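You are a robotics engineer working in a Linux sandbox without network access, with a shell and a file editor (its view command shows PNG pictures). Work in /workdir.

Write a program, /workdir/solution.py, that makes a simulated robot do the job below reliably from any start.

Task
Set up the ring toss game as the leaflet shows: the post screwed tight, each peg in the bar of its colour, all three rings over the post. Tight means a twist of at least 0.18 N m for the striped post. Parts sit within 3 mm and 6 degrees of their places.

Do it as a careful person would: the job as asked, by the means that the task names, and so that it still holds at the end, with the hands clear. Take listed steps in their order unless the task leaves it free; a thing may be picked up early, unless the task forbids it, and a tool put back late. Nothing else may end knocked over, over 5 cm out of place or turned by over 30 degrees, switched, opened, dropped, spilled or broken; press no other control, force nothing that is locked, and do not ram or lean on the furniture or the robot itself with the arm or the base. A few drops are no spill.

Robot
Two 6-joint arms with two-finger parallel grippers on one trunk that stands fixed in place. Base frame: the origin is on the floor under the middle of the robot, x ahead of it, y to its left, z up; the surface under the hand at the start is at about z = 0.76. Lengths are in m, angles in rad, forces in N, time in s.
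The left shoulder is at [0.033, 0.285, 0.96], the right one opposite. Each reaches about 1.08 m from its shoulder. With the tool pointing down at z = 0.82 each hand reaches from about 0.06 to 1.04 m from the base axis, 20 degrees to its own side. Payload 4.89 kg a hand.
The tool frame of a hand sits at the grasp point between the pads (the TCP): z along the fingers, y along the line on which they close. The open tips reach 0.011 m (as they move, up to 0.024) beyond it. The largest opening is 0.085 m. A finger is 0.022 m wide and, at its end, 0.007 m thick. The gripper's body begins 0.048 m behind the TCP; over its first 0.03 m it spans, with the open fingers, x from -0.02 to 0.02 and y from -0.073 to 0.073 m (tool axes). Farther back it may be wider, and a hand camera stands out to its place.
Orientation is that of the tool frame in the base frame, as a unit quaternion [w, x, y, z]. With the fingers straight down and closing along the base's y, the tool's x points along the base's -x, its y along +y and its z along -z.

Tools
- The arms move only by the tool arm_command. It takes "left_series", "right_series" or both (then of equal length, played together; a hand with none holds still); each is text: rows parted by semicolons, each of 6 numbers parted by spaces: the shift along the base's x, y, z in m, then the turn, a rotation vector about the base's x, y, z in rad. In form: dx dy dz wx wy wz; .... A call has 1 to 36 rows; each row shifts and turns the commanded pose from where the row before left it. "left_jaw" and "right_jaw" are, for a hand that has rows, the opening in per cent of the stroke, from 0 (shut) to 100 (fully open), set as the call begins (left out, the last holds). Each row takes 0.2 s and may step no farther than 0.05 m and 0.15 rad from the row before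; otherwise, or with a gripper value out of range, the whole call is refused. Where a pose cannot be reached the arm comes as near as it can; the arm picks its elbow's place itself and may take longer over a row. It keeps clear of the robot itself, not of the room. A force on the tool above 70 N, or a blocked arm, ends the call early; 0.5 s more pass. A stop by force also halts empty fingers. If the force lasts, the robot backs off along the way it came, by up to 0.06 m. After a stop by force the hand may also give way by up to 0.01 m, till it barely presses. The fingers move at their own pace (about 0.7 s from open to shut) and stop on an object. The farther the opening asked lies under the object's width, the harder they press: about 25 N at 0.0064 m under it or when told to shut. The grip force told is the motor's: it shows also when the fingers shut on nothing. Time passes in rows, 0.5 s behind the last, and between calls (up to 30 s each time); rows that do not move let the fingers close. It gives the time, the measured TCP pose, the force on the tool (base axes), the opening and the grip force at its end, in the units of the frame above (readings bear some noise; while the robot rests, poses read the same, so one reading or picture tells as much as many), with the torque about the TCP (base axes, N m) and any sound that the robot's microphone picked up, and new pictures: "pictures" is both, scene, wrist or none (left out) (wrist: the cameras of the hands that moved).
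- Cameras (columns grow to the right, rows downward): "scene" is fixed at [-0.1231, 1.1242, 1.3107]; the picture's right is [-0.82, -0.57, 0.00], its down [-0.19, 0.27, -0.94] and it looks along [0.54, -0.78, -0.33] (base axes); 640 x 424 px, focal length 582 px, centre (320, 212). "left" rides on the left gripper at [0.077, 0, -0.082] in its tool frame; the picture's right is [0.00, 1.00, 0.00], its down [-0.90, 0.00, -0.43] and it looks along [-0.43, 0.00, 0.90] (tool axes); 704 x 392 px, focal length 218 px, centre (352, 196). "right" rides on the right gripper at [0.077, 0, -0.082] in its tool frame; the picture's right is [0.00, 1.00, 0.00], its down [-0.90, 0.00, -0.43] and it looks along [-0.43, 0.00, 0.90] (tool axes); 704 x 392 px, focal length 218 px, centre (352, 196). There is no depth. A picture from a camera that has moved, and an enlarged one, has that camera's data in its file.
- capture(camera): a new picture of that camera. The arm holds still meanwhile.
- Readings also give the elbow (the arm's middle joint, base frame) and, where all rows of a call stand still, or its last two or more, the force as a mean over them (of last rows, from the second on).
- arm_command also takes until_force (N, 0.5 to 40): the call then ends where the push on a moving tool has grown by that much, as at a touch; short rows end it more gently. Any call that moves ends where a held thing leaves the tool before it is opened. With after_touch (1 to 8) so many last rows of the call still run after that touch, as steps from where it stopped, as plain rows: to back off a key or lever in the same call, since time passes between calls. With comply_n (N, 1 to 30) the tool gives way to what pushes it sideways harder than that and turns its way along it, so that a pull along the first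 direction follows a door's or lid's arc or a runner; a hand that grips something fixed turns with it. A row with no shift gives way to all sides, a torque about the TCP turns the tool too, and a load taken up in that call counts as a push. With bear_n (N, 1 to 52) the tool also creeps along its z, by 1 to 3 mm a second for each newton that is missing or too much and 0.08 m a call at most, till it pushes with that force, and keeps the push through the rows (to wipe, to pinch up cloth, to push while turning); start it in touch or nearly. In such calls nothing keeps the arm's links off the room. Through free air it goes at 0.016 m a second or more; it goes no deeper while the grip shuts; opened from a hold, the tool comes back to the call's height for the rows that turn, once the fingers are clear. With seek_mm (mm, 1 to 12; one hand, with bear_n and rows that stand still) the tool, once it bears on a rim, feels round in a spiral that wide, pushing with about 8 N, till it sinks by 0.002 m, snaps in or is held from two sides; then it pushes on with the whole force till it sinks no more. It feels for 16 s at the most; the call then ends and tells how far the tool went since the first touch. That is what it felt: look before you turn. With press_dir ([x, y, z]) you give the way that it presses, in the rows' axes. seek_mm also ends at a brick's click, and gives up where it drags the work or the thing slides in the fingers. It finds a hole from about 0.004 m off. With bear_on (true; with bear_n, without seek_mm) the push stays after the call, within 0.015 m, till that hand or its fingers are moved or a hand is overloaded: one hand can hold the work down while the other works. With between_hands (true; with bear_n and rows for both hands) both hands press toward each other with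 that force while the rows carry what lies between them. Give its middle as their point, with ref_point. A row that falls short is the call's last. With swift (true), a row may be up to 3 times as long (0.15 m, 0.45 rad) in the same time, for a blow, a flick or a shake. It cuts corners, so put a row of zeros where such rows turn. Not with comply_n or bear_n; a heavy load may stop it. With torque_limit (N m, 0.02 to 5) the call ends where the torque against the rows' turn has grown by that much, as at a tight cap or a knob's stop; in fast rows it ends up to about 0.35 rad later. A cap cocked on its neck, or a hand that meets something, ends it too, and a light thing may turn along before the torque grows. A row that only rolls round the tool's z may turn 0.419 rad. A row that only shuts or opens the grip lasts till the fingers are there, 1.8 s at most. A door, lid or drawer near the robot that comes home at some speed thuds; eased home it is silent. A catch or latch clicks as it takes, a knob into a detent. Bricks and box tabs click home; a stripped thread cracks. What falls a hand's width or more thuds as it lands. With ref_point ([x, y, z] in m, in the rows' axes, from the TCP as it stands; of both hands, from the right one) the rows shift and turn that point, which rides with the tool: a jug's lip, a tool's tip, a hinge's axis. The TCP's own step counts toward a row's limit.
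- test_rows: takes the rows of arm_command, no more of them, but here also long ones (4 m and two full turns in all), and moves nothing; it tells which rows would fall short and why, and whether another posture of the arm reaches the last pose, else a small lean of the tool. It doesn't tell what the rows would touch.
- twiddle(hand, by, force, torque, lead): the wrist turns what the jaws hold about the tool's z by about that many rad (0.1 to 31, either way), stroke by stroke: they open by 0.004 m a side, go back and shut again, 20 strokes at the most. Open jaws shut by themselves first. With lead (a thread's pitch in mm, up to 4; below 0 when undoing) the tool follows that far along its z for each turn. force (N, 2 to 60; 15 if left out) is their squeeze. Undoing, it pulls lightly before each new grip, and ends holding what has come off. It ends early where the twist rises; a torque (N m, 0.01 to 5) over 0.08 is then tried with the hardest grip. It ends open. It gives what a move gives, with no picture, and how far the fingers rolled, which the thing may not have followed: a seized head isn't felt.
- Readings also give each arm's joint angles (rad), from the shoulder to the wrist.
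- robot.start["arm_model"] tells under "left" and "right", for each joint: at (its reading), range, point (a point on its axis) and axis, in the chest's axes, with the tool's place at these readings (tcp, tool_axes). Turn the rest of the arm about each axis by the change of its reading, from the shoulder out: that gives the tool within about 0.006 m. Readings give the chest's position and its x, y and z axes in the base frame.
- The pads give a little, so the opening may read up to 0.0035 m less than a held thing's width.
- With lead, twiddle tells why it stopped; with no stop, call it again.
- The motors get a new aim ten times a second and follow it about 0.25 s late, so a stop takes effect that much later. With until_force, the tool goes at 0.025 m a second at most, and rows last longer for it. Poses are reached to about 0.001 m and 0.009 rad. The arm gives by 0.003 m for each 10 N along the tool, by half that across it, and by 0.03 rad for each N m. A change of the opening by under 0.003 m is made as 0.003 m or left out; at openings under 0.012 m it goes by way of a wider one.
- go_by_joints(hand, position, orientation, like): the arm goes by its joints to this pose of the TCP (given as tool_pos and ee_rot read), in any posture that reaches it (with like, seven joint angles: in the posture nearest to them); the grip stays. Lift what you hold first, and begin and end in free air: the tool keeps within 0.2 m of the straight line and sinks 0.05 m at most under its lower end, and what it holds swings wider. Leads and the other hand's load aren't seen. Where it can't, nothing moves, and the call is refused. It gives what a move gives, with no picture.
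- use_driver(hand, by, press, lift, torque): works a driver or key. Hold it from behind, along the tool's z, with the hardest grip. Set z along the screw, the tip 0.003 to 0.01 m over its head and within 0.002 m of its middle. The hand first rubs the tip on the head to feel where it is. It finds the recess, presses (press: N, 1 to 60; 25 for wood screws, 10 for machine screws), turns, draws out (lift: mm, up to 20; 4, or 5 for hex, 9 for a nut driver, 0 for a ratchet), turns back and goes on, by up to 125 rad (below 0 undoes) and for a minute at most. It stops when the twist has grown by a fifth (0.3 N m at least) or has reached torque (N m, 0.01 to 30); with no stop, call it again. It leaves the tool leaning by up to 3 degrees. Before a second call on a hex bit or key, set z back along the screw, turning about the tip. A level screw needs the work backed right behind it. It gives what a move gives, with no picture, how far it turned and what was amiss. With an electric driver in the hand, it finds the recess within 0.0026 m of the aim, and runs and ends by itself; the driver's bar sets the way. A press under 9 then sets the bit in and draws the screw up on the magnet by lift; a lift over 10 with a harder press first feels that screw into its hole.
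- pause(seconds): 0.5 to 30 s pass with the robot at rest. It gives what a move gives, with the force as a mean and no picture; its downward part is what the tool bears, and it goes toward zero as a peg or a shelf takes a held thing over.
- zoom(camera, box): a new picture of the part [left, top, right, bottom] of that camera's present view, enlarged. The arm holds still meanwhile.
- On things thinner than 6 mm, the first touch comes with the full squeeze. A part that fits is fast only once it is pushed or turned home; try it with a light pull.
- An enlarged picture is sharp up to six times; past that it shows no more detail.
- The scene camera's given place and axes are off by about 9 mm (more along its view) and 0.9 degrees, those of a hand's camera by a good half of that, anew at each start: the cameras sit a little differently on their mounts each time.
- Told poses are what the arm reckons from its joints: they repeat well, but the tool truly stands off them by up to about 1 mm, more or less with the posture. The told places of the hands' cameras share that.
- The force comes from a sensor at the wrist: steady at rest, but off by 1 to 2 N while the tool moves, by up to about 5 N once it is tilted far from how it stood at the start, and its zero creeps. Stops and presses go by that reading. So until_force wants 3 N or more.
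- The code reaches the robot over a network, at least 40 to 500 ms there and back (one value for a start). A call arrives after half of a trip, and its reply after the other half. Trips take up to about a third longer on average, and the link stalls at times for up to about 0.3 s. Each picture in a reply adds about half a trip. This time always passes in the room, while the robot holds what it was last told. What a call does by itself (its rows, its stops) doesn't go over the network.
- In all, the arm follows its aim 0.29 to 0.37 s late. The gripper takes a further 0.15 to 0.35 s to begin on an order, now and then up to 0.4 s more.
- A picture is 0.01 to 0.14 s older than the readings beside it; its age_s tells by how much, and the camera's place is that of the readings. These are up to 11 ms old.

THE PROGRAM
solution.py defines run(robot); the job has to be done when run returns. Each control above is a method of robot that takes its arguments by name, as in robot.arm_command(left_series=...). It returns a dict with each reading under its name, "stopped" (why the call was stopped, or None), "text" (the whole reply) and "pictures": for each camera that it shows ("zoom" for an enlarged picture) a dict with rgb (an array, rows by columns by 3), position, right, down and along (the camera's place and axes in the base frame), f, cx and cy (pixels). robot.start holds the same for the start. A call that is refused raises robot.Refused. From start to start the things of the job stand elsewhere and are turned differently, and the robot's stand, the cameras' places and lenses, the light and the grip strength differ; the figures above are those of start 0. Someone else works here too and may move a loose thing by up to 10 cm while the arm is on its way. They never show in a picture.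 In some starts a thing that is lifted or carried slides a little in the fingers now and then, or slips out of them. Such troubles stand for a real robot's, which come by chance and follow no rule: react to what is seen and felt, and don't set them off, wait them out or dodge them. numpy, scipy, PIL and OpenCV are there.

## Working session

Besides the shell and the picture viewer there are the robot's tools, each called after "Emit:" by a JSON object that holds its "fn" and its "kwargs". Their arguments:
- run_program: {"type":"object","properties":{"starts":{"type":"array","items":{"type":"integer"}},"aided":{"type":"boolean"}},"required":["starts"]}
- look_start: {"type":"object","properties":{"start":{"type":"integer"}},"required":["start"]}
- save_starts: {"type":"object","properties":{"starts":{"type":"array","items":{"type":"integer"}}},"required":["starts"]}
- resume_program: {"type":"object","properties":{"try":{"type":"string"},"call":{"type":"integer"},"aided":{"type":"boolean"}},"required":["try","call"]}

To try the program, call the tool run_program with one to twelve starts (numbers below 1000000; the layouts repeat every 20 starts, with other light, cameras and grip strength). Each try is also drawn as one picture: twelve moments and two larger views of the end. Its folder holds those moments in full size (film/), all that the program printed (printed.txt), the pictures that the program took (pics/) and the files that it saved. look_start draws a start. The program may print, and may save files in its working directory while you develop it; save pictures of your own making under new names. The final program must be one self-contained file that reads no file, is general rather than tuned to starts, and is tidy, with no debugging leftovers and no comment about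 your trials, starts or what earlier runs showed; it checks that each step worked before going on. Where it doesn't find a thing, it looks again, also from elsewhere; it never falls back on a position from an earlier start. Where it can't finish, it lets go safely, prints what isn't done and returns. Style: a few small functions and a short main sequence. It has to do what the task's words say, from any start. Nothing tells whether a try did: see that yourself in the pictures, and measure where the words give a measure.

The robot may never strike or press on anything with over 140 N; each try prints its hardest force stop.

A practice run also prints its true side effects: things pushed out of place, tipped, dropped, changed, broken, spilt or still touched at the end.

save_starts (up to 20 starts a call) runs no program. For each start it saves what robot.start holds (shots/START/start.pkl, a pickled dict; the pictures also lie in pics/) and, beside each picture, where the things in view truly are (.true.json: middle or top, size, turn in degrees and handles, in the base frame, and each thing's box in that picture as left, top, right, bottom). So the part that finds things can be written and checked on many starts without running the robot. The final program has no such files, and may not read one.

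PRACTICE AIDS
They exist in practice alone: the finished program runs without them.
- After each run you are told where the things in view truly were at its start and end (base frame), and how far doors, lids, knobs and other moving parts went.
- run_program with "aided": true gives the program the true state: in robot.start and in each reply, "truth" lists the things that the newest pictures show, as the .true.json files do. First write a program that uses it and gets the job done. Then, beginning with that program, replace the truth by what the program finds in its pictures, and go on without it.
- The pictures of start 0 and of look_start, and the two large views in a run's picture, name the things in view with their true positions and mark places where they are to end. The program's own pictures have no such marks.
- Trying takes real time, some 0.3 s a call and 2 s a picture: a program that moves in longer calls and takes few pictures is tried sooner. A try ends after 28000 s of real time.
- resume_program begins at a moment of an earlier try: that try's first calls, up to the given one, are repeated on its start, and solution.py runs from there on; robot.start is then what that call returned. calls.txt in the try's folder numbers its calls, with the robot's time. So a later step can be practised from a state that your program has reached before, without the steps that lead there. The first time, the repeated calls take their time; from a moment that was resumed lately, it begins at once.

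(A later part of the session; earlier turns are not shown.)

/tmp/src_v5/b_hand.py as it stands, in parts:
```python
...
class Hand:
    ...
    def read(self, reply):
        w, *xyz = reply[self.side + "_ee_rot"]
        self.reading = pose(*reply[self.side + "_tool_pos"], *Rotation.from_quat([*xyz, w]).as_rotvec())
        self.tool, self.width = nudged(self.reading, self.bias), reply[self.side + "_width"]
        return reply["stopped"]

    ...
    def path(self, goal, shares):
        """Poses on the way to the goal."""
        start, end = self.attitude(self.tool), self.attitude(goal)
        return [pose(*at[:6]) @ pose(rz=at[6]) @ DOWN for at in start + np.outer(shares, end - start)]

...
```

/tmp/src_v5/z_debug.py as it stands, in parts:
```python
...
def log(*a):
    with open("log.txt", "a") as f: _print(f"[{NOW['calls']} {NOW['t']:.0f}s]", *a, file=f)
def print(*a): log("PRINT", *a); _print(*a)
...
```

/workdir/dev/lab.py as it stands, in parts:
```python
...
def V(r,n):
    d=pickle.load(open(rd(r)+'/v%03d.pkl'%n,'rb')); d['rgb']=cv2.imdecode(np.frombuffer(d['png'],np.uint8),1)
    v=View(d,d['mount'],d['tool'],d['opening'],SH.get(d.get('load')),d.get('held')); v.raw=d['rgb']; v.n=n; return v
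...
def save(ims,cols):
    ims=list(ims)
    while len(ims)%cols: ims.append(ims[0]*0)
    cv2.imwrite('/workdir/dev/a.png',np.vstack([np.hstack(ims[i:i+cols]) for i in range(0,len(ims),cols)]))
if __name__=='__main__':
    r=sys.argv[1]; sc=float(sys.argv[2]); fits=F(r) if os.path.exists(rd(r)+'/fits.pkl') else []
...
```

Emit:
{"fn": "run_program", "kwargs": {"starts": [72,85,86,90,91,93,96,98,99,101,103,107]}}

```text
start 72: the program ran to its end; ended at 1031 s after 334 calls; force stops 0; side effects: none; picture: runs/022_start72/film.png
truly, at the start (base frame, m): yellow base bar middle [0.764, 0.054, 0.777], turned -88.0 degrees; red cross bar middle [0.762, 0.365, 0.78], turned -48.0 degrees; red peg middle [0.682, -0.177, 0.818], turned -96.0 degrees; yellow peg middle [0.675, -0.242, 0.818], turned -96.0 degrees; yellow peg middle [0.668, -0.308, 0.818], turned -96.0 degrees; red peg middle [0.661, -0.373, 0.818], turned -96.0 degrees; lifebuoy ring middle [0.826, 0.44, 0.777], turned -90.0 degrees; lifebuoy ring middle [0.789, -0.185, 0.777], turned 35.0 degrees; lifebuoy ring middle [0.783, -0.378, 0.777], turned -62.0 degrees; striped post middle [0.696, 0.295, 0.828], turned -90.0 degrees; bar board middle [0.762, 0.365, 0.771], turned -90.0 degrees; peg board middle [0.756, -0.284, 0.774], turned -96.0 degrees; striped menu card middle [0.994, 0.406, 0.802], turned -55.0 degrees; ring toss leaflet middle [1.02, 0.03, 0.893], turned -90.0 degrees
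truly, at the end (base frame, m): yellow base bar middle [0.763, 0.054, 0.778], turned -89.0 degrees; red cross bar middle [0.763, 0.054, 0.771], turned 47.0 degrees; red peg middle [0.677, -0.038, 0.811], turned -94.0 degrees; yellow peg middle [0.672, 0.141, 0.812], turned -122.0 degrees; yellow peg middle [0.854, -0.033, 0.812], turned -163.0 degrees; red peg middle [0.849, 0.146, 0.811], turned -123.0 degrees; lifebuoy ring middle [0.763, 0.056, 0.808], turned -119.0 degrees; lifebuoy ring middle [0.762, 0.053, 0.791], turned 16.0 degrees; lifebuoy ring middle [0.763, 0.054, 0.825], turned -69.0 degrees; striped post middle [0.763, 0.054, 0.841], turned -142.0 degrees; peg board middle [0.756, -0.284, 0.774], turned -96.0 degrees; bar board middle [0.762, 0.365, 0.771], turned -90.0 degrees; wrapped whale biscuit middle [0.948, 0.597, 0.813], turned -54.0 degrees; side plate middle [0.73, 0.79, 0.77], turned -90.0 degrees; side plate middle [0.73, -0.69, 0.77], turned -90.0 degrees; striped menu card middle [0.977, -0.404, 0.799], turned -121.0 degrees
The game is set up.

start 85: the program ran to its end; ended at 884 s after 326 calls; force stops 0; side effects: none; picture: runs/022_start85/film.png
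truly, at the start (base frame, m): yellow base bar middle [0.747, -0.027, 0.777], turned -91.0 degrees; red cross bar middle [0.739, 0.296, 0.78], turned -48.0 degrees; red peg middle [0.675, -0.224, 0.818], turned -89.0 degrees; yellow peg middle [0.676, -0.29, 0.818], turned -89.0 degrees; yellow peg middle [0.676, -0.356, 0.818], turned -89.0 degrees; red peg middle [0.677, -0.422, 0.818], turned -89.0 degrees; lifebuoy ring middle [0.804, 0.371, 0.777], turned -90.0 degrees; lifebuoy ring middle [0.799, -0.238, 0.777], turned 125.0 degrees; lifebuoy ring middle [0.775, -0.432, 0.777], turned -6.0 degrees; striped post middle [0.673, 0.226, 0.828], turned -90.0 degrees; peg board middle [0.761, -0.322, 0.774], turned -89.0 degrees; bar board middle [0.739, 0.296, 0.771], turned -90.0 degrees; striped menu card middle [0.977, -0.454, 0.799], turned -121.0 degrees
truly, at the end (base frame, m): yellow base bar middle [0.791, -0.055, 0.778], turned -91.0 degrees; red cross bar middle [0.791, -0.055, 0.771], turned -135.0 degrees; red peg middle [0.701, -0.144, 0.811], turned -90.0 degrees; yellow peg middle [0.704, 0.036, 0.812], turned -135.0 degrees; yellow peg middle [0.878, -0.146, 0.812], turned -151.0 degrees; red peg middle [0.881, 0.033, 0.811], turned -69.0 degrees; lifebuoy ring middle [0.791, -0.055, 0.825], turned -80.0 degrees; lifebuoy ring middle [0.79, -0.055, 0.791], turned 151.0 degrees; lifebuoy ring middle [0.791, -0.057, 0.808], turned 7.0 degrees; striped post middle [0.791, -0.055, 0.841], turned -130.0 degrees; bar board middle [0.739, 0.296, 0.771], turned -90.0 degrees; peg board middle [0.761, -0.322, 0.774], turned -89.0 degrees; side plate middle [0.73, -0.74, 0.77], turned -90.0 degrees; wrapped whale biscuit middle [0.947, 0.547, 0.813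], turned -54.0 degrees; wrapped lifebuoy biscuit middle [0.994, -0.587, 0.831], turned -119.0 degrees; striped menu card middle [0.977, -0.454, 0.799], turned -121.0 degrees
A step failed: the views of the yellow bar do not agree.
The game is set up.

start 86: the program ran to its end; ended at 898 s after 320 calls; force stops 0; side effects: none; picture: runs/022_start86/film.png
truly, at the start (base frame, m): yellow base bar middle [0.618, -0.014, 0.777], turned -83.0 degrees; red cross bar middle [0.61, 0.322, 0.78], turned -47.0 degrees; red peg middle [0.533, -0.233, 0.818], turned -93.0 degrees; yellow peg middle [0.53, -0.299, 0.818], turned -93.0 degrees; yellow peg middle [0.526, -0.365, 0.818], turned -93.0 degrees; red peg middle [0.523, -0.431, 0.818], turned -93.0 degrees; lifebuoy ring middle [0.673, 0.397, 0.777], turned -89.0 degrees; lifebuoy ring middle [0.617, -0.23, 0.777], turned 161.0 degrees; lifebuoy ring middle [0.641, -0.42, 0.777], turned -138.0 degrees; striped post middle [0.545, 0.251, 0.828], turned -89.0 degrees; peg board middle [0.613, -0.336, 0.774], turned -93.0 degrees; bar board middle [0.61, 0.322, 0.771], turned -89.0 degrees; ring toss leaflet middle [0.87, -0.02, 0.893], turned -90.0 degrees; striped menu card middle [0.827, -0.454, 0.799], turned -121.0 degrees; striped menu card middle [0.844, 0.356, 0.802], turned -55.0 degrees; wrapped whale biscuit middle [0.904, -0.485, 0.831], turned -119.0 degrees
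truly, at the end (base frame, m): yellow base bar middle [0.617, -0.014, 0.778], turned -84.0 degrees; red cross bar middle [0.617, -0.014, 0.771], turned 52.0 degrees; red peg middle [0.539, -0.113, 0.811], turned -93.0 degrees; yellow peg middle [0.519, 0.065, 0.812], turned -139.0 degrees; yellow peg middle [0.716, -0.092, 0.812], turned -130.0 degrees; red peg middle [0.696, 0.085, 0.811], turned -94.0 degrees; lifebuoy ring middle [0.618, -0.013, 0.825], turned -83.0 degrees; lifebuoy ring middle [0.618, -0.014, 0.791], turned 133.0 degrees; lifebuoy ring middle [0.617, -0.016, 0.808], turned -100.0 degrees; striped post middle [0.617, -0.014, 0.841], turned -132.0 degrees; peg board middle [0.613, -0.336, 0.774], turned -93.0 degrees; bar board middle [0.61, 0.322, 0.771], turned -89.0 degrees; wrapped whale biscuit middle [0.797, 0.547, 0.813], turned -54.0 degrees; side plate middle [0.58, -0.74, 0.77], turned -90.0 degrees; wrapped whale biscuit middle [0.8, 0.547, 0.795], turned -56.0 degrees; striped menu card middle [0.827, -0.454, 0.799], turned -121.0 degrees
A step failed: something is in the left hand's way.
The game is set up.

start 90: the program ran to its end; ended at 884 s after 338 calls; force stops 0; side effects: none; picture: runs/022_start90/film.png
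truly, at the start (base frame, m): yellow base bar middle [0.747, -0.073, 0.777], turned -88.0 degrees; red cross bar middle [0.751, 0.212, 0.78], turned -51.0 degrees; red peg middle [0.658, -0.362, 0.818], turned -84.0 degrees; yellow peg middle [0.664, -0.428, 0.818], turned -84.0 degrees; yellow peg middle [0.671, -0.494, 0.818], turned -84.0 degrees; red peg middle [0.678, -0.559, 0.818], turned -84.0 degrees; lifebuoy ring middle [0.819, 0.283, 0.777], turned -93.0 degrees; lifebuoy ring middle [0.809, -0.357, 0.777], turned -135.0 degrees; lifebuoy ring middle [0.794, -0.5, 0.777], turned 127.0 degrees; striped post middle [0.681, 0.145, 0.828], turned -93.0 degrees; peg board middle [0.752, -0.452, 0.774], turned -84.0 degrees; bar board middle [0.751, 0.212, 0.771], turned -93.0 degrees
truly, at the end (base frame, m): yellow base bar middle [0.747, -0.074, 0.778], turned -88.0 degrees; red cross bar middle [0.747, -0.074, 0.771], turned 48.0 degrees; red peg middle [0.662, -0.167, 0.811], turned -80.0 degrees; yellow peg middle [0.654, 0.012, 0.812], turned -44.0 degrees; yellow peg middle [0.839, -0.159, 0.812], turned -45.0 degrees; red peg middle [0.831, 0.02, 0.811], turned -97.0 degrees; lifebuoy ring middle [0.745, -0.072, 0.808], turned -127.0 degrees; lifebuoy ring middle [0.747, -0.076, 0.791], turned -113.0 degrees; lifebuoy ring middle [0.748, -0.074, 0.825], turned 122.0 degrees; striped post middle [0.747, -0.074, 0.841], turned -148.0 degrees; peg board middle [0.752, -0.452, 0.774], turned -84.0 degrees; bar board middle [0.751, 0.212, 0.771], turned -93.0 degrees; side plate middle [0.73, 0.64, 0.77], turned -90.0 degrees; wrapped whale biscuit middle [0.947, 0.447, 0.813], turned -54.0 degrees; striped menu card middle [0.977, -0.554, 0.799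], turned -121.0 degrees; side plate middle [0.73, -0.84, 0.77], turned -90.0 degrees
A step failed: the red bar was not where it had been.
The game is set up.

start 91: the program ran to its end; ended at 814 s after 318 calls; force stops 0; side effects: none; picture: runs/022_start91/film.png
truly, at the start (base frame, m): yellow base bar middle [0.614, -0.038, 0.777], turned -80.0 degrees; red cross bar middle [0.612, 0.265, 0.78], turned -48.0 degrees; red peg middle [0.529, -0.264, 0.818], turned -91.0 degrees; yellow peg middle [0.528, -0.33, 0.818], turned -91.0 degrees; yellow peg middle [0.528, -0.396, 0.818], turned -91.0 degrees; red peg middle [0.527, -0.462, 0.818], turned -91.0 degrees; lifebuoy ring middle [0.676, 0.34, 0.777], turned -90.0 degrees; lifebuoy ring middle [0.681, -0.263, 0.777], turned 62.0 degrees; lifebuoy ring middle [0.63, -0.461, 0.777], turned -61.0 degrees; striped post middle [0.546, 0.195, 0.828], turned -90.0 degrees; peg board middle [0.613, -0.364, 0.774], turned -91.0 degrees; striped menu card middle [0.827, -0.504, 0.799], turned -121.0 degrees; bar board middle [0.612, 0.265, 0.771], turned -90.0 degrees; wrapped lifebuoy biscuit middle [0.844, -0.637, 0.831], turned -119.0 degrees; wrapped whale biscuit middle [0.904, -0.535, 0.831], turned -119.0 degrees; wrapped lifebuoy biscuit middle [0.845, -0.636, 0.813], turned -122.0 degrees
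truly, at the end (base frame, m): yellow base bar middle [0.613, -0.035, 0.778], turned -81.0 degrees; red cross bar middle [0.613, -0.035, 0.771], turned 55.0 degrees; red peg middle [0.54, -0.138, 0.811], turned -88.0 degrees; yellow peg middle [0.51, 0.039, 0.812], turned -43.0 degrees; yellow peg middle [0.715, -0.108, 0.812], turned -45.0 degrees; red peg middle [0.685, 0.068, 0.811], turned -89.0 degrees; lifebuoy ring middle [0.612, -0.034, 0.808], turned -110.0 degrees; lifebuoy ring middle [0.612, -0.035, 0.791], turned 106.0 degrees; lifebuoy ring middle [0.614, -0.035, 0.825], turned -56.0 degrees; striped post middle [0.613, -0.035, 0.841], turned -149.0 degrees; peg board middle [0.613, -0.364, 0.774], turned -91.0 degrees; bar board middle [0.612, 0.265, 0.771], turned -90.0 degrees; wrapped whale biscuit middle [0.797, 0.497, 0.813], turned -54.0 degrees; side plate middle [0.58, 0.69, 0.77], turned -90.0 degrees; wrapped whale biscuit middle [0.8, 0.497, 0.795], turned -56.0 degrees; striped menu card middle [0.827, -0.504, 0.799], turned -121.0 degrees
The game is set up.

start 93: the program ran to its end; ended at 955 s after 317 calls; force stops 0; side effects: none; picture: runs/022_start93/film.png
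truly, at the start (base frame, m): yellow base bar middle [0.692, -0.047, 0.777], turned -91.0 degrees; red cross bar middle [0.698, 0.241, 0.78], turned -47.0 degrees; red peg middle [0.615, -0.272, 0.818], turned -89.0 degrees; yellow peg middle [0.617, -0.338, 0.818], turned -89.0 degrees; yellow peg middle [0.619, -0.404, 0.818], turned -89.0 degrees; red peg middle [0.62, -0.47, 0.818], turned -89.0 degrees; lifebuoy ring middle [0.761, 0.317, 0.777], turned -89.0 degrees; lifebuoy ring middle [0.748, -0.27, 0.777], turned 107.0 degrees; lifebuoy ring middle [0.772, -0.451, 0.777], turned -29.0 degrees; striped post middle [0.634, 0.169, 0.828], turned -89.0 degrees; peg board middle [0.703, -0.369, 0.774], turned -89.0 degrees; bar board middle [0.698, 0.241, 0.771], turned -89.0 degrees
truly, at the end (base frame, m): yellow base bar middle [0.691, -0.046, 0.778], turned -92.0 degrees; red cross bar middle [0.691, -0.046, 0.771], turned 44.0 degrees; red peg middle [0.6, -0.133, 0.811], turned -91.0 degrees; yellow peg middle [0.606, 0.047, 0.812], turned -45.0 degrees; yellow peg middle [0.777, -0.138, 0.812], turned -45.0 degrees; red peg middle [0.782, 0.042, 0.811], turned -68.0 degrees; lifebuoy ring middle [0.692, -0.045, 0.808], turned -121.0 degrees; lifebuoy ring middle [0.692, -0.046, 0.791], turned 132.0 degrees; lifebuoy ring middle [0.691, -0.047, 0.825], turned -32.0 degrees; striped post middle [0.691, -0.046, 0.841], turned -151.0 degrees; peg board middle [0.703, -0.369, 0.774], turned -89.0 degrees; bar board middle [0.698, 0.241, 0.771], turned -89.0 degrees; wrapped whale biscuit middle [0.897, 0.497, 0.813], turned -54.0 degrees; side plate middle [0.68, 0.69, 0.77], turned -90.0 degrees; side plate middle [0.68, -0.79, 0.77], turned -90.0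 degrees; striped menu card middle [0.927, -0.504, 0.799], turned -121.0 degrees
The game is set up.

start 96: the program ran to its end; ended at 902 s after 320 calls; force stops 0; side effects: none; picture: runs/022_start96/film.png
truly, at the start (base frame, m): yellow base bar middle [0.709, -0.012, 0.777], turned -169.0 degrees; red cross bar middle [0.707, 0.314, 0.78], turned -46.0 degrees; red peg middle [0.627, -0.216, 0.818], turned -90.0 degrees; yellow peg middle [0.627, -0.282, 0.818], turned -90.0 degrees; yellow peg middle [0.627, -0.348, 0.818], turned -90.0 degrees; red peg middle [0.627, -0.414, 0.818], turned -90.0 degrees; lifebuoy ring middle [0.769, 0.392, 0.777], turned -88.0 degrees; lifebuoy ring middle [0.752, -0.249, 0.777], turned -70.0 degrees; lifebuoy ring middle [0.768, -0.441, 0.777], turned -45.0 degrees; striped post middle [0.644, 0.242, 0.828], turned -88.0 degrees; peg board middle [0.712, -0.315, 0.774], turned -90.0 degrees; bar board middle [0.707, 0.314, 0.771], turned -88.0 degrees
truly, at the end (base frame, m): yellow base bar middle [0.711, -0.013, 0.778], turned -170.0 degrees; red cross bar middle [0.711, -0.013, 0.771], turned -35.0 degrees; red peg middle [0.815, -0.085, 0.811], turned -88.0 degrees; yellow peg middle [0.639, -0.116, 0.812], turned -131.0 degrees; yellow peg middle [0.783, 0.09, 0.812], turned -154.0 degrees; red peg middle [0.607, 0.059, 0.811], turned -88.0 degrees; lifebuoy ring middle [0.711, -0.012, 0.808], turned -107.0 degrees; lifebuoy ring middle [0.711, -0.014, 0.791], turned -92.0 degrees; lifebuoy ring middle [0.71, -0.013, 0.825], turned -50.0 degrees; striped post middle [0.711, -0.013, 0.841], turned -107.0 degrees; bar board middle [0.707, 0.314, 0.771], turned -88.0 degrees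; peg board middle [0.712, -0.315, 0.774], turned -90.0 degrees; wrapped whale biscuit middle [0.897, 0.547, 0.813], turned -54.0 degrees; side plate middle [0.68, -0.74, 0.77], turned -90.0 degrees; striped menu card middle [0.927, -0.454, 0.799], turned -121.0 degrees; side plate middle [0.68, 0.74, 0.77], turned -90.0 degrees
The game is set up.

start 98: the program ran to its end; ended at 851 s after 327 calls; force stops 0; side effects: none; picture: runs/022_start98/film.png
truly, at the start (base frame, m): yellow base bar middle [0.595, -0.015, 0.777], turned 79.0 degrees; red cross bar middle [0.602, 0.286, 0.78], turned -46.0 degrees; red peg middle [0.504, -0.236, 0.818], turned -90.0 degrees; yellow peg middle [0.504, -0.302, 0.818], turned -90.0 degrees; yellow peg middle [0.504, -0.368, 0.818], turned -90.0 degrees; red peg middle [0.504, -0.434, 0.818], turned -90.0 degrees; lifebuoy ring middle [0.663, 0.363, 0.777], turned -88.0 degrees; lifebuoy ring middle [0.652, -0.237, 0.777], turned 16.0 degrees; lifebuoy ring middle [0.61, -0.441, 0.777], turned 17.0 degrees; striped post middle [0.538, 0.214, 0.828], turned -88.0 degrees; bar board middle [0.602, 0.286, 0.771], turned -88.0 degrees; peg board middle [0.589, -0.335, 0.774], turned -90.0 degrees; ring toss leaflet middle [0.87, -0.02, 0.893], turned -90.0 degrees; striped menu card middle [0.827, -0.454, 0.799], turned -121.0 degrees; wrapped lifebuoy biscuit middle [0.844, -0.587, 0.831], turned -119.0 degrees; striped menu card middle [0.844, 0.356, 0.802], turned -55.0 degrees
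truly, at the end (base frame, m): yellow base bar middle [0.595, -0.015, 0.778], turned 77.0 degrees; red cross bar middle [0.595, -0.015, 0.771], turned 33.0 degrees; red peg middle [0.49, -0.085, 0.811], turned -94.0 degrees; yellow peg middle [0.528, 0.091, 0.812], turned -51.0 degrees; yellow peg middle [0.663, -0.121, 0.812], turned -43.0 degrees; red peg middle [0.7, 0.054, 0.811], turned -94.0 degrees; lifebuoy ring middle [0.595, -0.013, 0.808], turned -80.0 degrees; lifebuoy ring middle [0.595, -0.016, 0.791], turned 26.0 degrees; lifebuoy ring middle [0.595, -0.015, 0.825], turned 12.0 degrees; striped post middle [0.595, -0.015, 0.841], turned -141.0 degrees; peg board middle [0.589, -0.335, 0.774], turned -90.0 degrees; bar board middle [0.602, 0.286, 0.771], turned -88.0 degrees; side plate middle [0.58, -0.74, 0.77], turned -90.0 degrees; wrapped whale biscuit middle [0.797, 0.547, 0.813], turned -54.0 degrees; wrapped whale biscuit middle [0.8, 0.547, 0.795], turned -56.0 degrees; side plate middle [0.58, 0.74, 0.77], turned -90.0 degrees
The game is set up.

start 99: the program ran to its end; ended at 913 s after 348 calls; force stops 0; side effects: none; picture: runs/022_start99/film.png
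truly, at the start (base frame, m): yellow base bar middle [0.732, 0.042, 0.777], turned -87.0 degrees; red cross bar middle [0.694, 0.323, 0.78], turned -46.0 degrees; red peg middle [0.62, -0.196, 0.818], turned -87.0 degrees; yellow peg middle [0.624, -0.262, 0.818], turned -87.0 degrees; yellow peg middle [0.627, -0.328, 0.818], turned -87.0 degrees; red peg middle [0.63, -0.393, 0.818], turned -87.0 degrees; lifebuoy ring middle [0.756, 0.4, 0.777], turned -88.0 degrees; lifebuoy ring middle [0.742, -0.175, 0.777], turned 37.0 degrees; lifebuoy ring middle [0.731, -0.364, 0.777], turned -35.0 degrees; striped post middle [0.63, 0.251, 0.828], turned -88.0 degrees; peg board middle [0.71, -0.291, 0.774], turned -87.0 degrees; striped menu card middle [0.927, -0.404, 0.799], turned -121.0 degrees; wrapped lifebuoy biscuit middle [0.944, -0.537, 0.831], turned -119.0 degrees; wrapped lifebuoy biscuit middle [0.945, -0.536, 0.813], turned -122.0 degrees; wrapped whale biscuit middle [1.004, -0.435, 0.831], turned -119.0 degrees; wrapped whale biscuit middle [1.004, -0.435, 0.813], turned -119.0 degrees
truly, at the end (base frame, m): yellow base bar middle [0.732, 0.044, 0.778], turned -89.0 degrees; red cross bar middle [0.732, 0.044, 0.771], turned 47.0 degrees; red peg middle [0.646, -0.048, 0.811], turned -86.0 degrees; yellow peg middle [0.641, 0.131, 0.812], turned -126.0 degrees; yellow peg middle [0.823, -0.043, 0.812], turned -129.0 degrees; red peg middle [0.818, 0.136, 0.811], turned -145.0 degrees; lifebuoy ring middle [0.732, 0.044, 0.808], turned -117.0 degrees; lifebuoy ring middle [0.732, 0.043, 0.791], turned 62.0 degrees; lifebuoy ring middle [0.733, 0.044, 0.825], turned -36.0 degrees; striped post middle [0.732, 0.044, 0.841], turned -151.0 degrees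; peg board middle [0.71, -0.291, 0.774], turned -87.0 degrees; bar board middle [0.694, 0.323, 0.771], turned -88.0 degrees; wrapped whale biscuit middle [0.898, 0.597, 0.813], turned -54.0 degrees; striped menu card middle [0.927, -0.404, 0.799], turned -121.0 degrees; side plate middle [0.68, -0.69, 0.77], turned -90.0 degrees; side plate middle [0.68, 0.79, 0.77], turned -90.0 degrees
A step failed: the red bar was not where it had been.
The game is set up.

start 101: the program ran to its end; ended at 974 s after 328 calls; force stops 0; side effects: none; picture: runs/022_start101/film.png
truly, at the start (base frame, m): yellow base bar middle [0.71, 0.089, 0.777], turned 172.0 degrees; red cross bar middle [0.686, 0.428, 0.78], turned -48.0 degrees; red peg middle [0.63, -0.119, 0.818], turned -90.0 degrees; yellow peg middle [0.63, -0.185, 0.818], turned -90.0 degrees; yellow peg middle [0.63, -0.251, 0.818], turned -90.0 degrees; red peg middle [0.63, -0.317, 0.818], turned -90.0 degrees; lifebuoy ring middle [0.75, 0.503, 0.777], turned -90.0 degrees; lifebuoy ring middle [0.744, -0.181, 0.777], turned -105.0 degrees; lifebuoy ring middle [0.766, -0.36, 0.776], turned 23.0 degrees; striped post middle [0.62, 0.358, 0.828], turned -90.0 degrees; peg board middle [0.715, -0.218, 0.774], turned -90.0 degrees; bar board middle [0.686, 0.428, 0.771], turned -90.0 degrees
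truly, at the end (base frame, m): yellow base bar middle [0.709, 0.088, 0.778], turned 172.0 degrees; red cross bar middle [0.709, 0.088, 0.771], turned -53.0 degrees; red peg middle [0.784, -0.014, 0.811], turned -91.0 degrees; yellow peg middle [0.607, 0.013, 0.812], turned -136.0 degrees; yellow peg middle [0.81, 0.163, 0.812], turned 12.0 degrees; red peg middle [0.633, 0.189, 0.811], turned -93.0 degrees; lifebuoy ring middle [0.709, 0.088, 0.808], turned -56.0 degrees; lifebuoy ring middle [0.709, 0.087, 0.791], turned -107.0 degrees; lifebuoy ring middle [0.707, 0.087, 0.825], turned 22.0 degrees; striped post middle [0.709, 0.088, 0.841], turned -105.0 degrees; bar board middle [0.686, 0.428, 0.771], turned -90.0 degrees; peg board middle [0.715, -0.218, 0.774], turned -90.0 degrees; wrapped whale biscuit middle [0.898, 0.647, 0.813], turned -54.0 degrees; side plate middle [0.68, -0.64, 0.77], turned -90.0 degrees; striped menu card middle [0.927, -0.354, 0.799], turned -121.0 degrees; side plate middle [0.68, 0.84, 0.77], turned -90.0 degrees
A step failed: the ring slipped out of the fingers.
The game is set up.

start 103: the program ran to its end; ended at 870 s after 322 calls; force stops 0; side effects: none; picture: runs/022_start103/film.png
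truly, at the start (base frame, m): yellow base bar middle [0.732, -0.024, 0.777], turned 81.0 degrees; red cross bar middle [0.748, 0.306, 0.78], turned -45.0 degrees; red peg middle [0.671, -0.234, 0.818], turned -93.0 degrees; yellow peg middle [0.668, -0.3, 0.818], turned -93.0 degrees; yellow peg middle [0.665, -0.366, 0.818], turned -93.0 degrees; red peg middle [0.661, -0.432, 0.818], turned -93.0 degrees; lifebuoy ring middle [0.808, 0.385, 0.777], turned -87.0 degrees; lifebuoy ring middle [0.795, -0.274, 0.777], turned -73.0 degrees; lifebuoy ring middle [0.772, -0.447, 0.777], turned 23.0 degrees; striped post middle [0.686, 0.232, 0.828], turned -87.0 degrees; bar board middle [0.748, 0.306, 0.771], turned -87.0 degrees; peg board middle [0.751, -0.338, 0.774], turned -93.0 degrees
truly, at the end (base frame, m): yellow base bar middle [0.734, -0.026, 0.778], turned 81.0 degrees; red cross bar middle [0.734, -0.026, 0.771], turned 37.0 degrees; red peg middle [0.634, -0.102, 0.811], turned -94.0 degrees; yellow peg middle [0.66, 0.075, 0.812], turned -129.0 degrees; yellow peg middle [0.809, -0.128, 0.812], turned -132.0 degrees; red peg middle [0.835, 0.05, 0.811], turned -87.0 degrees; lifebuoy ring middle [0.734, -0.026, 0.808], turned -127.0 degrees; lifebuoy ring middle [0.734, -0.027, 0.791], turned -54.0 degrees; lifebuoy ring middle [0.735, -0.027, 0.825], turned 16.0 degrees; striped post middle [0.734, -0.026, 0.841], turned -144.0 degrees; peg board middle [0.751, -0.338, 0.774], turned -93.0 degrees; bar board middle [0.748, 0.306, 0.771], turned -87.0 degrees; side plate middle [0.73, -0.74, 0.77], turned -90.0 degrees; side plate middle [0.73, 0.74, 0.77], turned -90.0 degrees; striped menu card middle [0.977, -0.454, 0.799], turned -121.0 degrees
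The game is set up.

start 107: the program ran to its end; ended at 1041 s after 398 calls; force stops 0; side effects: none; picture: runs/022_start107/film.png
truly, at the start (base frame, m): yellow base bar middle [0.605, -0.025, 0.777], turned -91.0 degrees; red cross bar middle [0.597, 0.324, 0.78], turned -45.0 degrees; red peg middle [0.519, -0.208, 0.818], turned -91.0 degrees; yellow peg middle [0.518, -0.274, 0.818], turned -91.0 degrees; yellow peg middle [0.516, -0.34, 0.818], turned -91.0 degrees; red peg middle [0.515, -0.406, 0.818], turned -91.0 degrees; lifebuoy ring middle [0.656, 0.403, 0.777], turned -87.0 degrees; lifebuoy ring middle [0.663, -0.299, 0.777], turned 121.0 degrees; lifebuoy ring middle [0.633, -0.438, 0.777], turned -163.0 degrees; striped post middle [0.535, 0.251, 0.828], turned -87.0 degrees; peg board middle [0.602, -0.309, 0.774], turned -91.0 degrees; bar board middle [0.597, 0.324, 0.771], turned -87.0 degrees; ring toss leaflet middle [0.87, -0.02, 0.893], turned -90.0 degrees; striped menu card middle [0.827, -0.454, 0.799], turned -121.0 degrees; wrapped lifebuoy biscuit middle [0.844, -0.587, 0.831], turned -119.0 degrees; striped menu card middle [0.844, 0.356, 0.802], turned -55.0 degrees
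truly, at the end (base frame, m): yellow base bar middle [0.606, -0.022, 0.778], turned -91.0 degrees; red cross bar middle [0.606, -0.022, 0.771], turned 45.0 degrees; red peg middle [0.516, -0.111, 0.811], turned -91.0 degrees; yellow peg middle [0.519, 0.069, 0.812], turned -138.0 degrees; yellow peg middle [0.693, -0.113, 0.812], turned -47.0 degrees; red peg middle [0.696, 0.066, 0.811], turned -92.0 degrees; lifebuoy ring middle [0.605, -0.021, 0.825], turned -66.0 degrees; lifebuoy ring middle [0.605, -0.022, 0.791], turned 138.0 degrees; lifebuoy ring middle [0.605, -0.023, 0.808], turned -126.0 degrees; striped post middle [0.606, -0.022, 0.841], turned -137.0 degrees; bar board middle [0.597, 0.324, 0.771], turned -87.0 degrees; peg board middle [0.602, -0.309, 0.774], turned -91.0 degrees; side plate middle [0.58, -0.74, 0.77], turned -90.0 degrees; wrapped whale biscuit middle [0.797, 0.547, 0.813], turned -54.0 degrees; wrapped whale biscuit middle [0.799, 0.548, 0.795], turned -56.0 degrees; striped menu card middle [0.827, -0.454, 0.799], turned -121.0 degrees
A step failed: the ring slipped out of the fingers.
A step failed: the ring slipped out of the fingers.
A step failed: the ring was not where it had been.
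A step failed: the ring slipped out of the fingers.
A step failed: the ring slipped out of the fingers.
A step failed: the ring slipped out of the fingers.
The game is set up.
```

```bash
cd /workdir; grep -B14 -A12 "in the left hand's way" runs/022_start86/log.txt | cut -c1-230; echo ======; sed -n '/hang_ring/,$p' runs/022_start107/log.txt | grep -v "fit see_cross" | cut -c1-260
```

```text
[249 716s]    INSPECT ring [ 4.4 -8.3  0.1  0.  -0.1  0. ] 0.67
[252 728s]    fit see_cross base [78] [ 0.6171 -0.0159  0.7821] [ 0.1 -0.8  0.   0.  -0.  -0. ] 0.64
[255 734s]    pushed right [ 0.6031 -0.0911  0.8339  0.2897 -0.0532  0.      1.3839] [1.14 0.59]
[260 745s]    fit see_cross base [79, 80] [ 0.617  -0.0151  0.7823] [-0.1  0.8  0.3 -0.  -0.   0. ] 0.56
[260 745s]    INSPECT ring [ 1.3 -1.9  0.5 -0.  -0.1  0. ] 0.6
[263 757s]    fit see_cross base [81] [ 0.6172 -0.0155  0.7819] [ 0.2 -0.4 -0.4  0.  -0.  -0.1] 0.61
[266 763s]    pushed right [ 0.6126 -0.085   0.8338  0.305  -0.0155  0.      1.5077] [1.27 0.62]
[271 774s]    fit see_cross base [82, 83] [ 0.6169 -0.0151  0.7823] [-0.2  0.4  0.3 -0.   0.   0. ] 0.55
[271 774s]    INSPECT ring [ 1.1 -1.4  0.4 -0.  -0.1  0. ] 0.68
[271 774s] hang_ring ring
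[274 784s]    part ring 84 [0.6736 0.3971 0.7774] 0.0 [0.71 0.71]
[274 784s]    grip [ 0.6381  0.4107  0.7964 -0.7785  0.1033  0.      1.439 ] 0.0156
[277 792s]    part ring 85 [0.6737 0.397  0.7775] 0.0 [0.71 0.69]
[278 796s]     arm_command l {'until_force': 5} [0.6377, 0.4099, 0.8104] 0.0345 [0.0, 0.9, 1.7] 0.2 row 5 (left hand): TOUCH 
[278 796s] PRINT A step failed: something is in the left hand's way.
[284 808s] survey [0.41] ring [0.586 0.378 0.777]
[286 814s]    fit see_cross base [88] [ 0.617  -0.0141  0.7826] [ 0.1  1.   0.3 -0.   0.   0.4] 0.77
[286 814s] hang_ring ring
[288 820s]    part ring 89 [0.5862 0.3781 0.7774] 0.0 [0.73 0.73]
[288 820s]    grip [ 0.6237  0.3841  0.7964 -0.7831  0.059   0.      1.4957] 0.0157
[291 828s]    part ring 90 [0.586  0.3781 0.7778] 0.0 [0.71 0.66]
[293 832s]    part ring 91 [0.586  0.3781 0.7778] 0.0 [0.68 0.57]
[294 835s]     arm_command l {'left_jaw': 0.0} [0.6234, 0.3838, 0.7976] 0.0201 [-0.5, 0.4, 1.2] 43.3  
[298 844s]    fit see_cross base [92] [ 0.6171 -0.0145  0.7825] [ 0.1 -0.3 -0.1  0.   0.  -0.1] 0.73
[298 844s]    held 92 [-0.2 -0.9 -0.   0.  -0.  -0. ] [0.71 0.55 0.27 0.68 0.63 0.31 0.51 0.53 0.28]
[300 846s]    fit see_cross base [93] [ 0.6172 -0.0144  0.7825] [ 0.1  0.1 -0.  -0.   0.   0. ] 0.72
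[300 846s]    held 93 [ 0.  -0.  -0.1 -0.   0.   0. ] [0.68 0.48 0.29 0.67 0.46 0.29 0.5  0.51 0.29]
======
[194 573s] hang_ring ring
[196 578s]    part ring 59 [ 0.6631 -0.2982  0.7773] 0.0 [0.64 0.63]
[196 578s]    grip [ 0.6278 -0.3123  0.7963  0.7771  0.1146  0.     -1.4245] 0.0041
[199 586s]    part ring 60 [ 0.6633 -0.2982  0.7768] 0.0 [0.65 0.67]
[201 590s]    part ring 61 [ 0.6631 -0.2982  0.7774] 0.0 [0.64 0.56]
[202 593s]     arm_command r {'right_jaw': 0.0} [0.627, -0.3133, 0.7967] 0.0201 [0.5, 1.4, -0.5] 31.1  
[206 600s]    held 62 [-4.2 -0.9  1.1  0.  -0.1  0. ] [0.36 0.35 0.34 0.48 0.3  0.19 0.31 0.31 0.14]
[208 602s]    held 63 [-0. -0.  0.  0. -0.  0.] [0.4  0.36 0.32 0.46 0.31 0.2  0.34 0.31 0.13]
[210 604s]    held 64 [-0.1  0.   0.1 -0.   0.   0. ] [0.35 0.3  0.39 0.47 0.3  0.2  0.39 0.31 0.15]
[210 604s]    seat [ 0.5755 -0.053   0.813   0.6815  0.3922  0.     -1.0556] [  -0.1    0.4 -130.7   -0.1    0.3    0.3] [-1.063  0.688]
[218 626s]    INSPECT ring [ 2.1 -6.1  0.6  0.1 -0.   0. ] 0.54
[224 643s]    pushed right [ 0.5726 -0.0882  0.8166  0.26   -0.1365  0.      1.1062] [0.82 0.54]
[229 653s]    INSPECT ring [-0.4 -0.9  0.4  0.1 -0.   0. ] 0.55
[229 653s] hang_ring ring
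[231 658s]    part ring 70 [ 0.6329 -0.4375  0.7775] 0.0 [0.66 0.67]
[231 658s]    grip [ 0.5962 -0.4474  0.7965  0.785   0.0243  0.     -1.5399] 0.0151
[234 667s]    part ring 71 [ 0.633  -0.4374  0.7771] 0.0 [0.64 0.67]
[236 671s]    part ring 72 [ 0.633  -0.4374  0.7775] 0.0 [0.63 0.57]
[237 673s]     arm_command r {'right_jaw': 0.0} [0.5958, -0.449, 0.7969] 0.0189 [-0.6, 0.6, 0.7] 32.1  
[238 674s]     arm_command r {} [0.5963, -0.4481, 0.8371] 0.0 [0.1, 1.2, -0.7] 23.5 row 4 (right hand): the held thing left the tool; the commanded pose is now the measured one 
[238 674s] PRINT A step failed: the ring slipped out of the fingers.
[244 686s] survey [-0.45] ring [ 0.623 -0.436  0.778]
[246 691s] hang_ring ring
[248 696s]    part ring 76 [ 0.6235 -0.4369  0.7777] 0.0 [0.67 0.66]
[248 696s]    grip [ 0.5874 -0.449   0.7967  0.7821  0.0717  0.     -1.4794] 0.0151
[251 705s]    part ring 77 [ 0.6237 -0.4369  0.7771] 0.0 [0.67 0.67]
[253 709s]    part ring 78 [ 0.6237 -0.4369  0.7776] 0.0 [0.67 0.58]
[254 711s]     arm_command r {'right_jaw': 0.0} [0.5874, -0.4505, 0.7962] 0.0192 [-0.3, 0.6, -0.5] 32.1  
[256 714s]     arm_command r {} [0.5871, -0.4501, 0.9351] 0.0 [-0.4, 0.3, -0.6] 25.3 row 6 (right hand): the held thing left the tool; the commanded pose is now the measured one 
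[256 714s] PRINT A step failed: the ring slipped out of the fingers.
[260 722s] survey [-0.45] ring [ 0.623 -0.436  0.778]
[262 727s] hang_ring ring
[264 732s]    part ring 82 [ 0.6234 -0.4366  0.7775] 0.0 [0.67 0.66]
[264 732s]    grip [ 0.5873 -0.4483  0.7965  0.7828  0.0634  0.     -1.49  ] 0.0151
[267 741s]    part ring 83 [ 0.6236 -0.4366  0.7771] 0.0 [0.68 0.66]
[269 745s]    part ring 84 [ 0.6236 -0.4366  0.7773] 0.0 [0.65 0.57]
[270 747s]     arm_command r {'right_jaw': 0.0} [0.5873, -0.4497, 0.7968] 0.0189 [-0.3, 0.5, 0.2] 31.7  
[274 756s]    held 85 [ 0.4 -1.2 -1.   0.   0.2 -0. ] [0.82 0.8  0.25 0.81 0.44 0.28 0.43 0.57 0.32]
[276 758s]    held 86 [-0. -0. -0.  0. -0. -0.] [0.81 0.44 0.22 0.77 0.47 0.28 0.44 0.58 0.31]
[278 759s]    held 87 [ 0.  0.  0. -0. -0.  0.] [0.77 0.38 0.2  0.77 0.45 0.28 0.46 0.58 0.31]
[278 759s]    seat [ 0.5822 -0.0578  0.8257  0.625   0.4725  0.     -0.9262] [   0.2   -0.5 -113.8    0.1   -0.2   -0.4] [-0.909  0.729]
[279 765s]     arm_command r {'until_force': 5} [0.5818, -0.0592, 0.8276] 0.0189 [-0.2, 1.1, -0.8] 31.5 row 8 (right hand): TOUCH 
[286 781s]    INSPECT ring [ 5.4 -6.   0.5  0.1 -0.  -0. ] 0.56
[292 798s]    pushed right [ 0.601  -0.0974  0.8335  0.303  -0.0185  0.      1.5144] [1.29 0.6 ]
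[297 808s]    INSPECT ring [ 0.3 -1.2  1.   0.1 -0.   0. ] 0.53
[297 808s] hang_ring ring
[300 818s]    part ring 93 [0.6564 0.4035 0.7769] 0.0 [0.72 0.71]
[300 818s]    grip [ 0.6203  0.4155  0.7959 -0.7823  0.0688  0.      1.4832] 0.0157
[303 826s]    part ring 94 [0.6563 0.4034 0.7775] 0.0 [0.7  0.67]
[304 830s]     arm_command l {'until_force': 5} [0.6213, 0.4151, 0.8002] 0.0345 [-0.6, 0.8, -0.7] 0.1 row 6 (left hand): TOUCH 
[305 830s] PRINT A step failed: the ring was not where it had been.
[311 841s] survey [0.42] ring [0.579 0.36  0.778]
[313 848s] hang_ring ring
[315 853s]    part ring 99 [0.5791 0.3597 0.7769] 0.0 [0.71 0.71]
[315 853s]    grip [ 0.5431  0.3717  0.7959 -0.7823  0.0694  0.      1.4826] 0.0157
[318 861s]    part ring 100 [0.5792 0.3596 0.7772] 0.0 [0.71 0.68]
[320 865s]    part ring 101 [0.579  0.3595 0.7774] 0.0 [0.68 0.61]
[321 867s]     arm_command l {'left_jaw': 0.0} [0.543, 0.3717, 0.7973] 0.0195 [-0.6, 0.8, -0.2] 32.3  
[323 870s]     arm_command l {} [0.5428, 0.372, 0.9449] 0.0 [-0.1, 0.9, -0.8] 25.0 row 6 (left hand): the held thing left the tool; the commanded pose is now the measured one 
[323 870s] PRINT A step failed: the ring slipped out of the fingers.
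[327 878s] survey [0.37] ring [0.554 0.376 0.777]
[329 884s] hang_ring ring
[331 889s]    part ring 105 [0.5534 0.3761 0.7772] 0.0 [0.7 0.7]
[331 889s]    grip [ 0.5176  0.3888  0.7962 -0.7809  0.0838  0.      1.4641] 0.0157
[334 898s]    part ring 106 [0.5533 0.3761 0.7776] 0.0 [0.69 0.65]
[336 901s]    part ring 107 [0.5532 0.376  0.7778] 0.0 [0.65 0.56]
[337 904s]     arm_command l {'left_jaw': 0.0} [0.5178, 0.3886, 0.7979] 0.0201 [-0.4, 1.5, 0.0] 31.4  
[338 905s]     arm_command l {} [0.5175, 0.3884, 0.8374] 0.0 [-0.5, 0.8, -1.0] 22.9 row 4 (left hand): the held thing left the tool; the commanded pose is now the measured one 
[338 905s] PRINT A step failed: the ring slipped out of the fingers.
[344 916s] survey [0.39] ring [0.555 0.378 0.777]
[346 922s] hang_ring ring
[348 927s]    part ring 111 [0.5557 0.3784 0.7772] 0.0 [0.7 0.7]
[348 927s]    grip [ 0.5196  0.3906  0.7962 -0.7819  0.0735  0.      1.4772] 0.0157
[351 935s]    part ring 112 [0.5556 0.3783 0.7778] 0.0 [0.7  0.65]
[353 939s]    part ring 113 [0.5555 0.3782 0.7779] 0.0 [0.63 0.58]
[354 942s]     arm_command l {'left_jaw': 0.0} [0.5193, 0.3894, 0.7972] 0.0201 [-0.8, 1.0, -0.2] 31.5  
[356 945s]     arm_command l {} [0.5192, 0.3892, 0.9051] 0.0 [-1.0, 1.2, -0.9] 25.3 row 4 (left hand): the held thing left the tool; the commanded pose is now the measured one 
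[356 945s] PRINT A step failed: the ring slipped out of the fingers.
[362 957s] survey [0.39] ring [0.555 0.379 0.778]
[364 963s] hang_ring ring
[366 968s]    part ring 117 [0.5552 0.3792 0.7771] 0.0 [0.7  0.69]
[366 968s]    grip [ 0.5192  0.3913  0.7961 -0.7823  0.0694  0.      1.4824] 0.0157
[369 976s]    part ring 118 [0.5552 0.3791 0.7778] 0.0 [0.7  0.66]
[371 980s]    part ring 119 [0.5551 0.379  0.7779] 0.0 [0.63 0.57]
[372 982s]     arm_command l {'left_jaw': 0.0} [0.5188, 0.3914, 0.7977] 0.0201 [-0.5, 1.0, -0.1] 31.8  
[376 991s]    held 120 [-1.6  0.6 -0.9  0.   0.3 -0.1] [0.44 0.38 0.16 0.47 0.37 0.19 0.36 0.5  0.26]
[378 993s]    held 121 [ 0.1  0.1 -0.  -0.  -0.1 -0. ] [0.42 0.37 0.17 0.51 0.4  0.18 0.39 0.48 0.31]
[378 993s]    seat [ 0.5631 -0.0084  0.844  -0.788   0.0141  0.      1.5601] [ -0.3   0.3 -97.   -0.   -0.4   0. ] [1.878 0.58 ]
[379 998s]     arm_command l {'until_force': 5} [0.5629, -0.0082, 0.8448] 0.0201 [-0.6, 0.8, -0.2] 31.4 row 7 (left hand): TOUCH 
[386 1012s]    INSPECT ring [-9.3 -1.4  1.   0.  -0.  -0. ] 0.63
[392 1024s]    pushed left [ 0.5455  0.0245  0.8515 -0.1805 -0.2358 -0.     -0.6611] [-0.21  0.55]
[397 1035s]    INSPECT ring [-1.4  0.4  0.8 -0.  -0.  -0. ] 0.63
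[398 1041s] PRINT The game is set up.
[398 1041s] END 1070
```

```bash
cd /workdir; cat > /tmp/t8.py <<'E'
import glob,re,os,numpy as np
for d in sorted(glob.glob('/workdir/runs/01[458]_*')+glob.glob('/workdir/runs/02[12]_*')):
    if not os.path.exists(d+'/log.txt'): continue
    L=open(d+'/log.txt').read().split('\n'); step=None; out=[]; forces=[]
    for l in L:
        m=re.search(r'\] (lay_bar|screw_post|set_peg|hang_ring)',l)
        if m: step=m.group(1)
        m=re.search(r"_jaw': 0.0\} \[.*?, ([\d.]+)\] ([\d.]+) \[.*?\] ([\d.]+)",l)
        if m and step=='hang_ring': out.append(f"{float(m.group(1))*1000-790:.1f}/{float(m.group(2))*1000:.1f}"); forces.append(float(m.group(3)))
        if 'slipped' in l: out.append('SLIP-'+l.split('the ')[1].split(' slipped')[0])
        m=re.search(r"held \d+ \[(.*?)\]",l)
        if m:
            v=np.array(m.group(1).split(),float)
            if np.abs(v[:3]).max()>2.5 or np.abs(v[3:]).max()>2.5: out.append('slid-'+step[-4:]+str(v))
    print(os.path.basename(d),np.round(np.mean(forces)) if forces else '-',' '.join(out))
E
python3 /tmp/t8.py
```

```text
014_start0 24.0 6.4/20.5
014_start1 22.0 7.0/20.0
014_start14 43.0 7.2/19.9
014_start8 43.0 7.6/20.3
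015_start20 25.0 7.5/20.0 1.2/21.6 7.7/19.7
015_start21 45.0 7.1/19.9 6.4/20.4 5.4/20.4
015_start22 27.0 slid-_peg[ 0.7 -0.   6.9 -0.  -0.  -0. ] 6.8/20.4 6.5/20.7 8.2/20.1
015_start24 31.0 6.0/20.9 6.3/20.0 6.2/20.4
015_start26 28.0 7.3/20.1 6.4/20.5 6.9/20.1
015_start29 43.0 7.4/20.2 SLIP-ring 7.2/18.7 8.8/19.1 slid-ring[-4.6 -0.5  0.1 -0.   0.   0.1] 6.9/20.2
015_start32 27.0 7.1/20.0 6.6/20.5 6.8/20.0
015_start34 24.0 7.0/20.0 7.1/20.4 7.3/19.6
018_start44 29.0 7.0/20.4 6.9/20.0 6.1/20.7
018_start45 21.0 7.1/20.4 6.9/20.0 6.9/19.2
018_start46 33.0 7.4/19.6 6.4/20.3 7.0/20.3
018_start49 39.0 slid-_bar[ 0.1  0.3  6.3  0.  -6.6 -0. ] 7.0/20.5 7.5/20.1 6.6/20.1 SLIP-ring 6.2/19.2
018_start50 41.0 6.9/20.1 6.9/20.8 6.6/20.5
018_start51 32.0 6.1/18.9 7.7/20.0 8.0/19.6
018_start52 23.0 SLIP-red bar slid-_peg[ 2.4  0.2 -5.8  0.   0.  -0. ] 7.1/19.5 6.1/20.3 7.2/19.5 SLIP-ring 6.1/20.3
018_start53 21.0 6.4/19.5 6.4/20.5 6.8/20.8
018_start55 - 
018_start56 41.0 8.3/18.4 6.3/20.4 slid-ring[-7.3 -0.5  3.4  0.   0.2 -0.1] slid-ring[ 1.8  1.3 -3.3 -0.1 -0.2  0. ] 7.3/20.1
018_start58 28.0 7.6/19.6 6.9/20.0 6.3/19.1
018_start59 41.0 slid-_peg[ 0.5  0.3 -3.4  0.   0.1 -0. ] 7.1/20.4 8.6/19.6 6.3/20.0 slid-ring[-1.3 -0.1  2.8  0.   6.4  0. ] slid-ring[ 1.7  0.4 -2.8  0.  -6.5 -0. ]
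021_start60 34.0 7.1/20.0 6.7/18.8 slid-ring[-5.4 -0.7 -0.4  0.   0.1  0. ] 7.0/20.0 slid-ring[-3.1  0.4  0.5  0.   0.1 -0.1]
021_start61 23.0 8.0/20.2 7.2/20.5 5.4/20.5
021_start62 33.0 6.7/20.4 6.3/20.8 7.6/20.4
021_start63 23.0 6.5/19.2 7.4/20.1 7.4/18.3
021_start64 36.0 6.4/20.9 6.8/20.0 7.6/20.3 slid-ring[-1.4  1.3  0.6  0.   6.6  0. ]
021_start67 43.0 slid-_peg[-2.2 -0.1  5.7 -0.  -0.5 -0. ] 6.1/20.4 7.1/18.8 7.3/20.0
021_start68 21.0 slid-_peg[ 0.7 -0.1 -4.1  0.   0.1 -0. ] 7.4/20.5 7.6/20.5 7.9/20.1
021_start69 38.0 7.0/20.4 6.8/20.0 6.6/20.4
021_start72 - 
021_start74 33.0 7.1/20.1 SLIP-ring 7.0/20.1 8.2/20.1 7.3/20.1
021_start75 39.0 7.6/20.5 6.9/20.5 7.3/18.7
021_start77 44.0 slid-_peg[ 1.6 -0.3 -3.5 -0.  -0.   0. ] slid-_peg[-1.6  0.2  3.   0.   0.1 -0. ] 7.3/19.6 6.9/20.0 6.8/20.4
022_start101 21.0 6.5/20.5 SLIP-ring 7.0/19.8 6.1/20.5 5.0/20.5
022_start103 34.0 slid-_peg[ 1.5  0.  -3.2  0.  -0.1  0. ] slid-_peg[-1.4  0.   2.6 -0.   0.  -0. ] 8.2/18.3 6.3/20.5 7.5/18.9
022_start107 32.0 6.7/20.1 slid-ring[-4.2 -0.9  1.1  0.  -0.1  0. ] 6.9/18.9 SLIP-ring 6.2/19.2 SLIP-ring 6.8/18.9 7.3/19.5 SLIP-ring 7.9/20.1 SLIP-ring 7.2/20.1 SLIP-ring 7.7/20.1
022_start72 39.0 slid-_peg[ 0.   0.5  6.2  0.   0.1 -0. ] 5.6/20.4 6.8/20.4 5.9/20.4
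022_start85 29.0 7.4/20.4 8.0/20.4 7.5/20.1 slid-ring[-3.3  0.5  0.7  0.   0.  -0.1]
022_start86 44.0 8.1/19.5 7.4/20.1 7.6/20.1
022_start90 34.0 slid-_peg[ 2.7 -0.1 -6.3 -0.   0.1  0. ] slid-_peg[-2.4  0.1  5.3  0.  -0.  -0. ] slid-_peg[ 2.5 -0.1 -5.5 -0.   0.   0. ] slid-_peg[-2.8  0.   6.5 -0.  -0.   0. ] 6.7/19.9 6.7/20.4 8.1/19.9
022_start91 34.0 slid-_peg[-1.8 -0.   3.9  0.  -0.3 -0. ] slid-_peg[ 1.3 -0.  -2.9 -0.   0.1  0. ] slid-_peg[-1.3  0.   2.7  0.  -0.1 -0. ] slid-_peg[ 1.2 -0.  -2.7 -0.   0.1  0. ] 7.2/20.3 7.2/19.9 7.0/19.9
022_start93 27.0 6.4/19.4 6.8/20.1 6.2/20.9
022_start96 27.0 slid-_peg[ 2.4 -0.  -5.6  0.   0.   0. ] slid-_peg[ 2.8 -0.1 -4.2 -0.  -0.3 -0. ] slid-_peg[-2.8  0.1  4.2  0.   0.3  0. ] 7.9/18.5 6.7/20.0 slid-ring[-5.1  0.9  1.2 -0.   0.2 -0. ] 7.5/20.0
022_start98 44.0 slid-_peg[ 2.1  0.1 -2.7  0.  -0.5 -0. ] 8.1/19.6 8.7/18.0 8.6/19.2 slid-ring[-5.6  0.2 -1.9  0.   0.2 -0. ] slid-ring[ 0.2  0.1  3.1 -0.  -0.4  0.1]
022_start99 40.0 slid-_peg[-2.6  0.1  2.8  0.1  0.3 -0. ] 7.0/20.7 8.1/19.6 6.9/19.9
```

```bash
cd /workdir; cat > /tmp/t9.py <<'E'
exec(open('/workdir/dev/lab.py').read().split("if __name__")[0])
r='22/107'; ims=[]
for n in (62,72,85,120):
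    v=V(r,n); im=cv2.resize(v.raw[...,::-1].copy(),None,fx=1.3,fy=1.3); cv2.putText(im,str(n),(4,18),0,0.6,(0,255,0),2); ims.append(im)
save(ims,2)
E
python3 /tmp/t9.py
```

```text
(no output)
```

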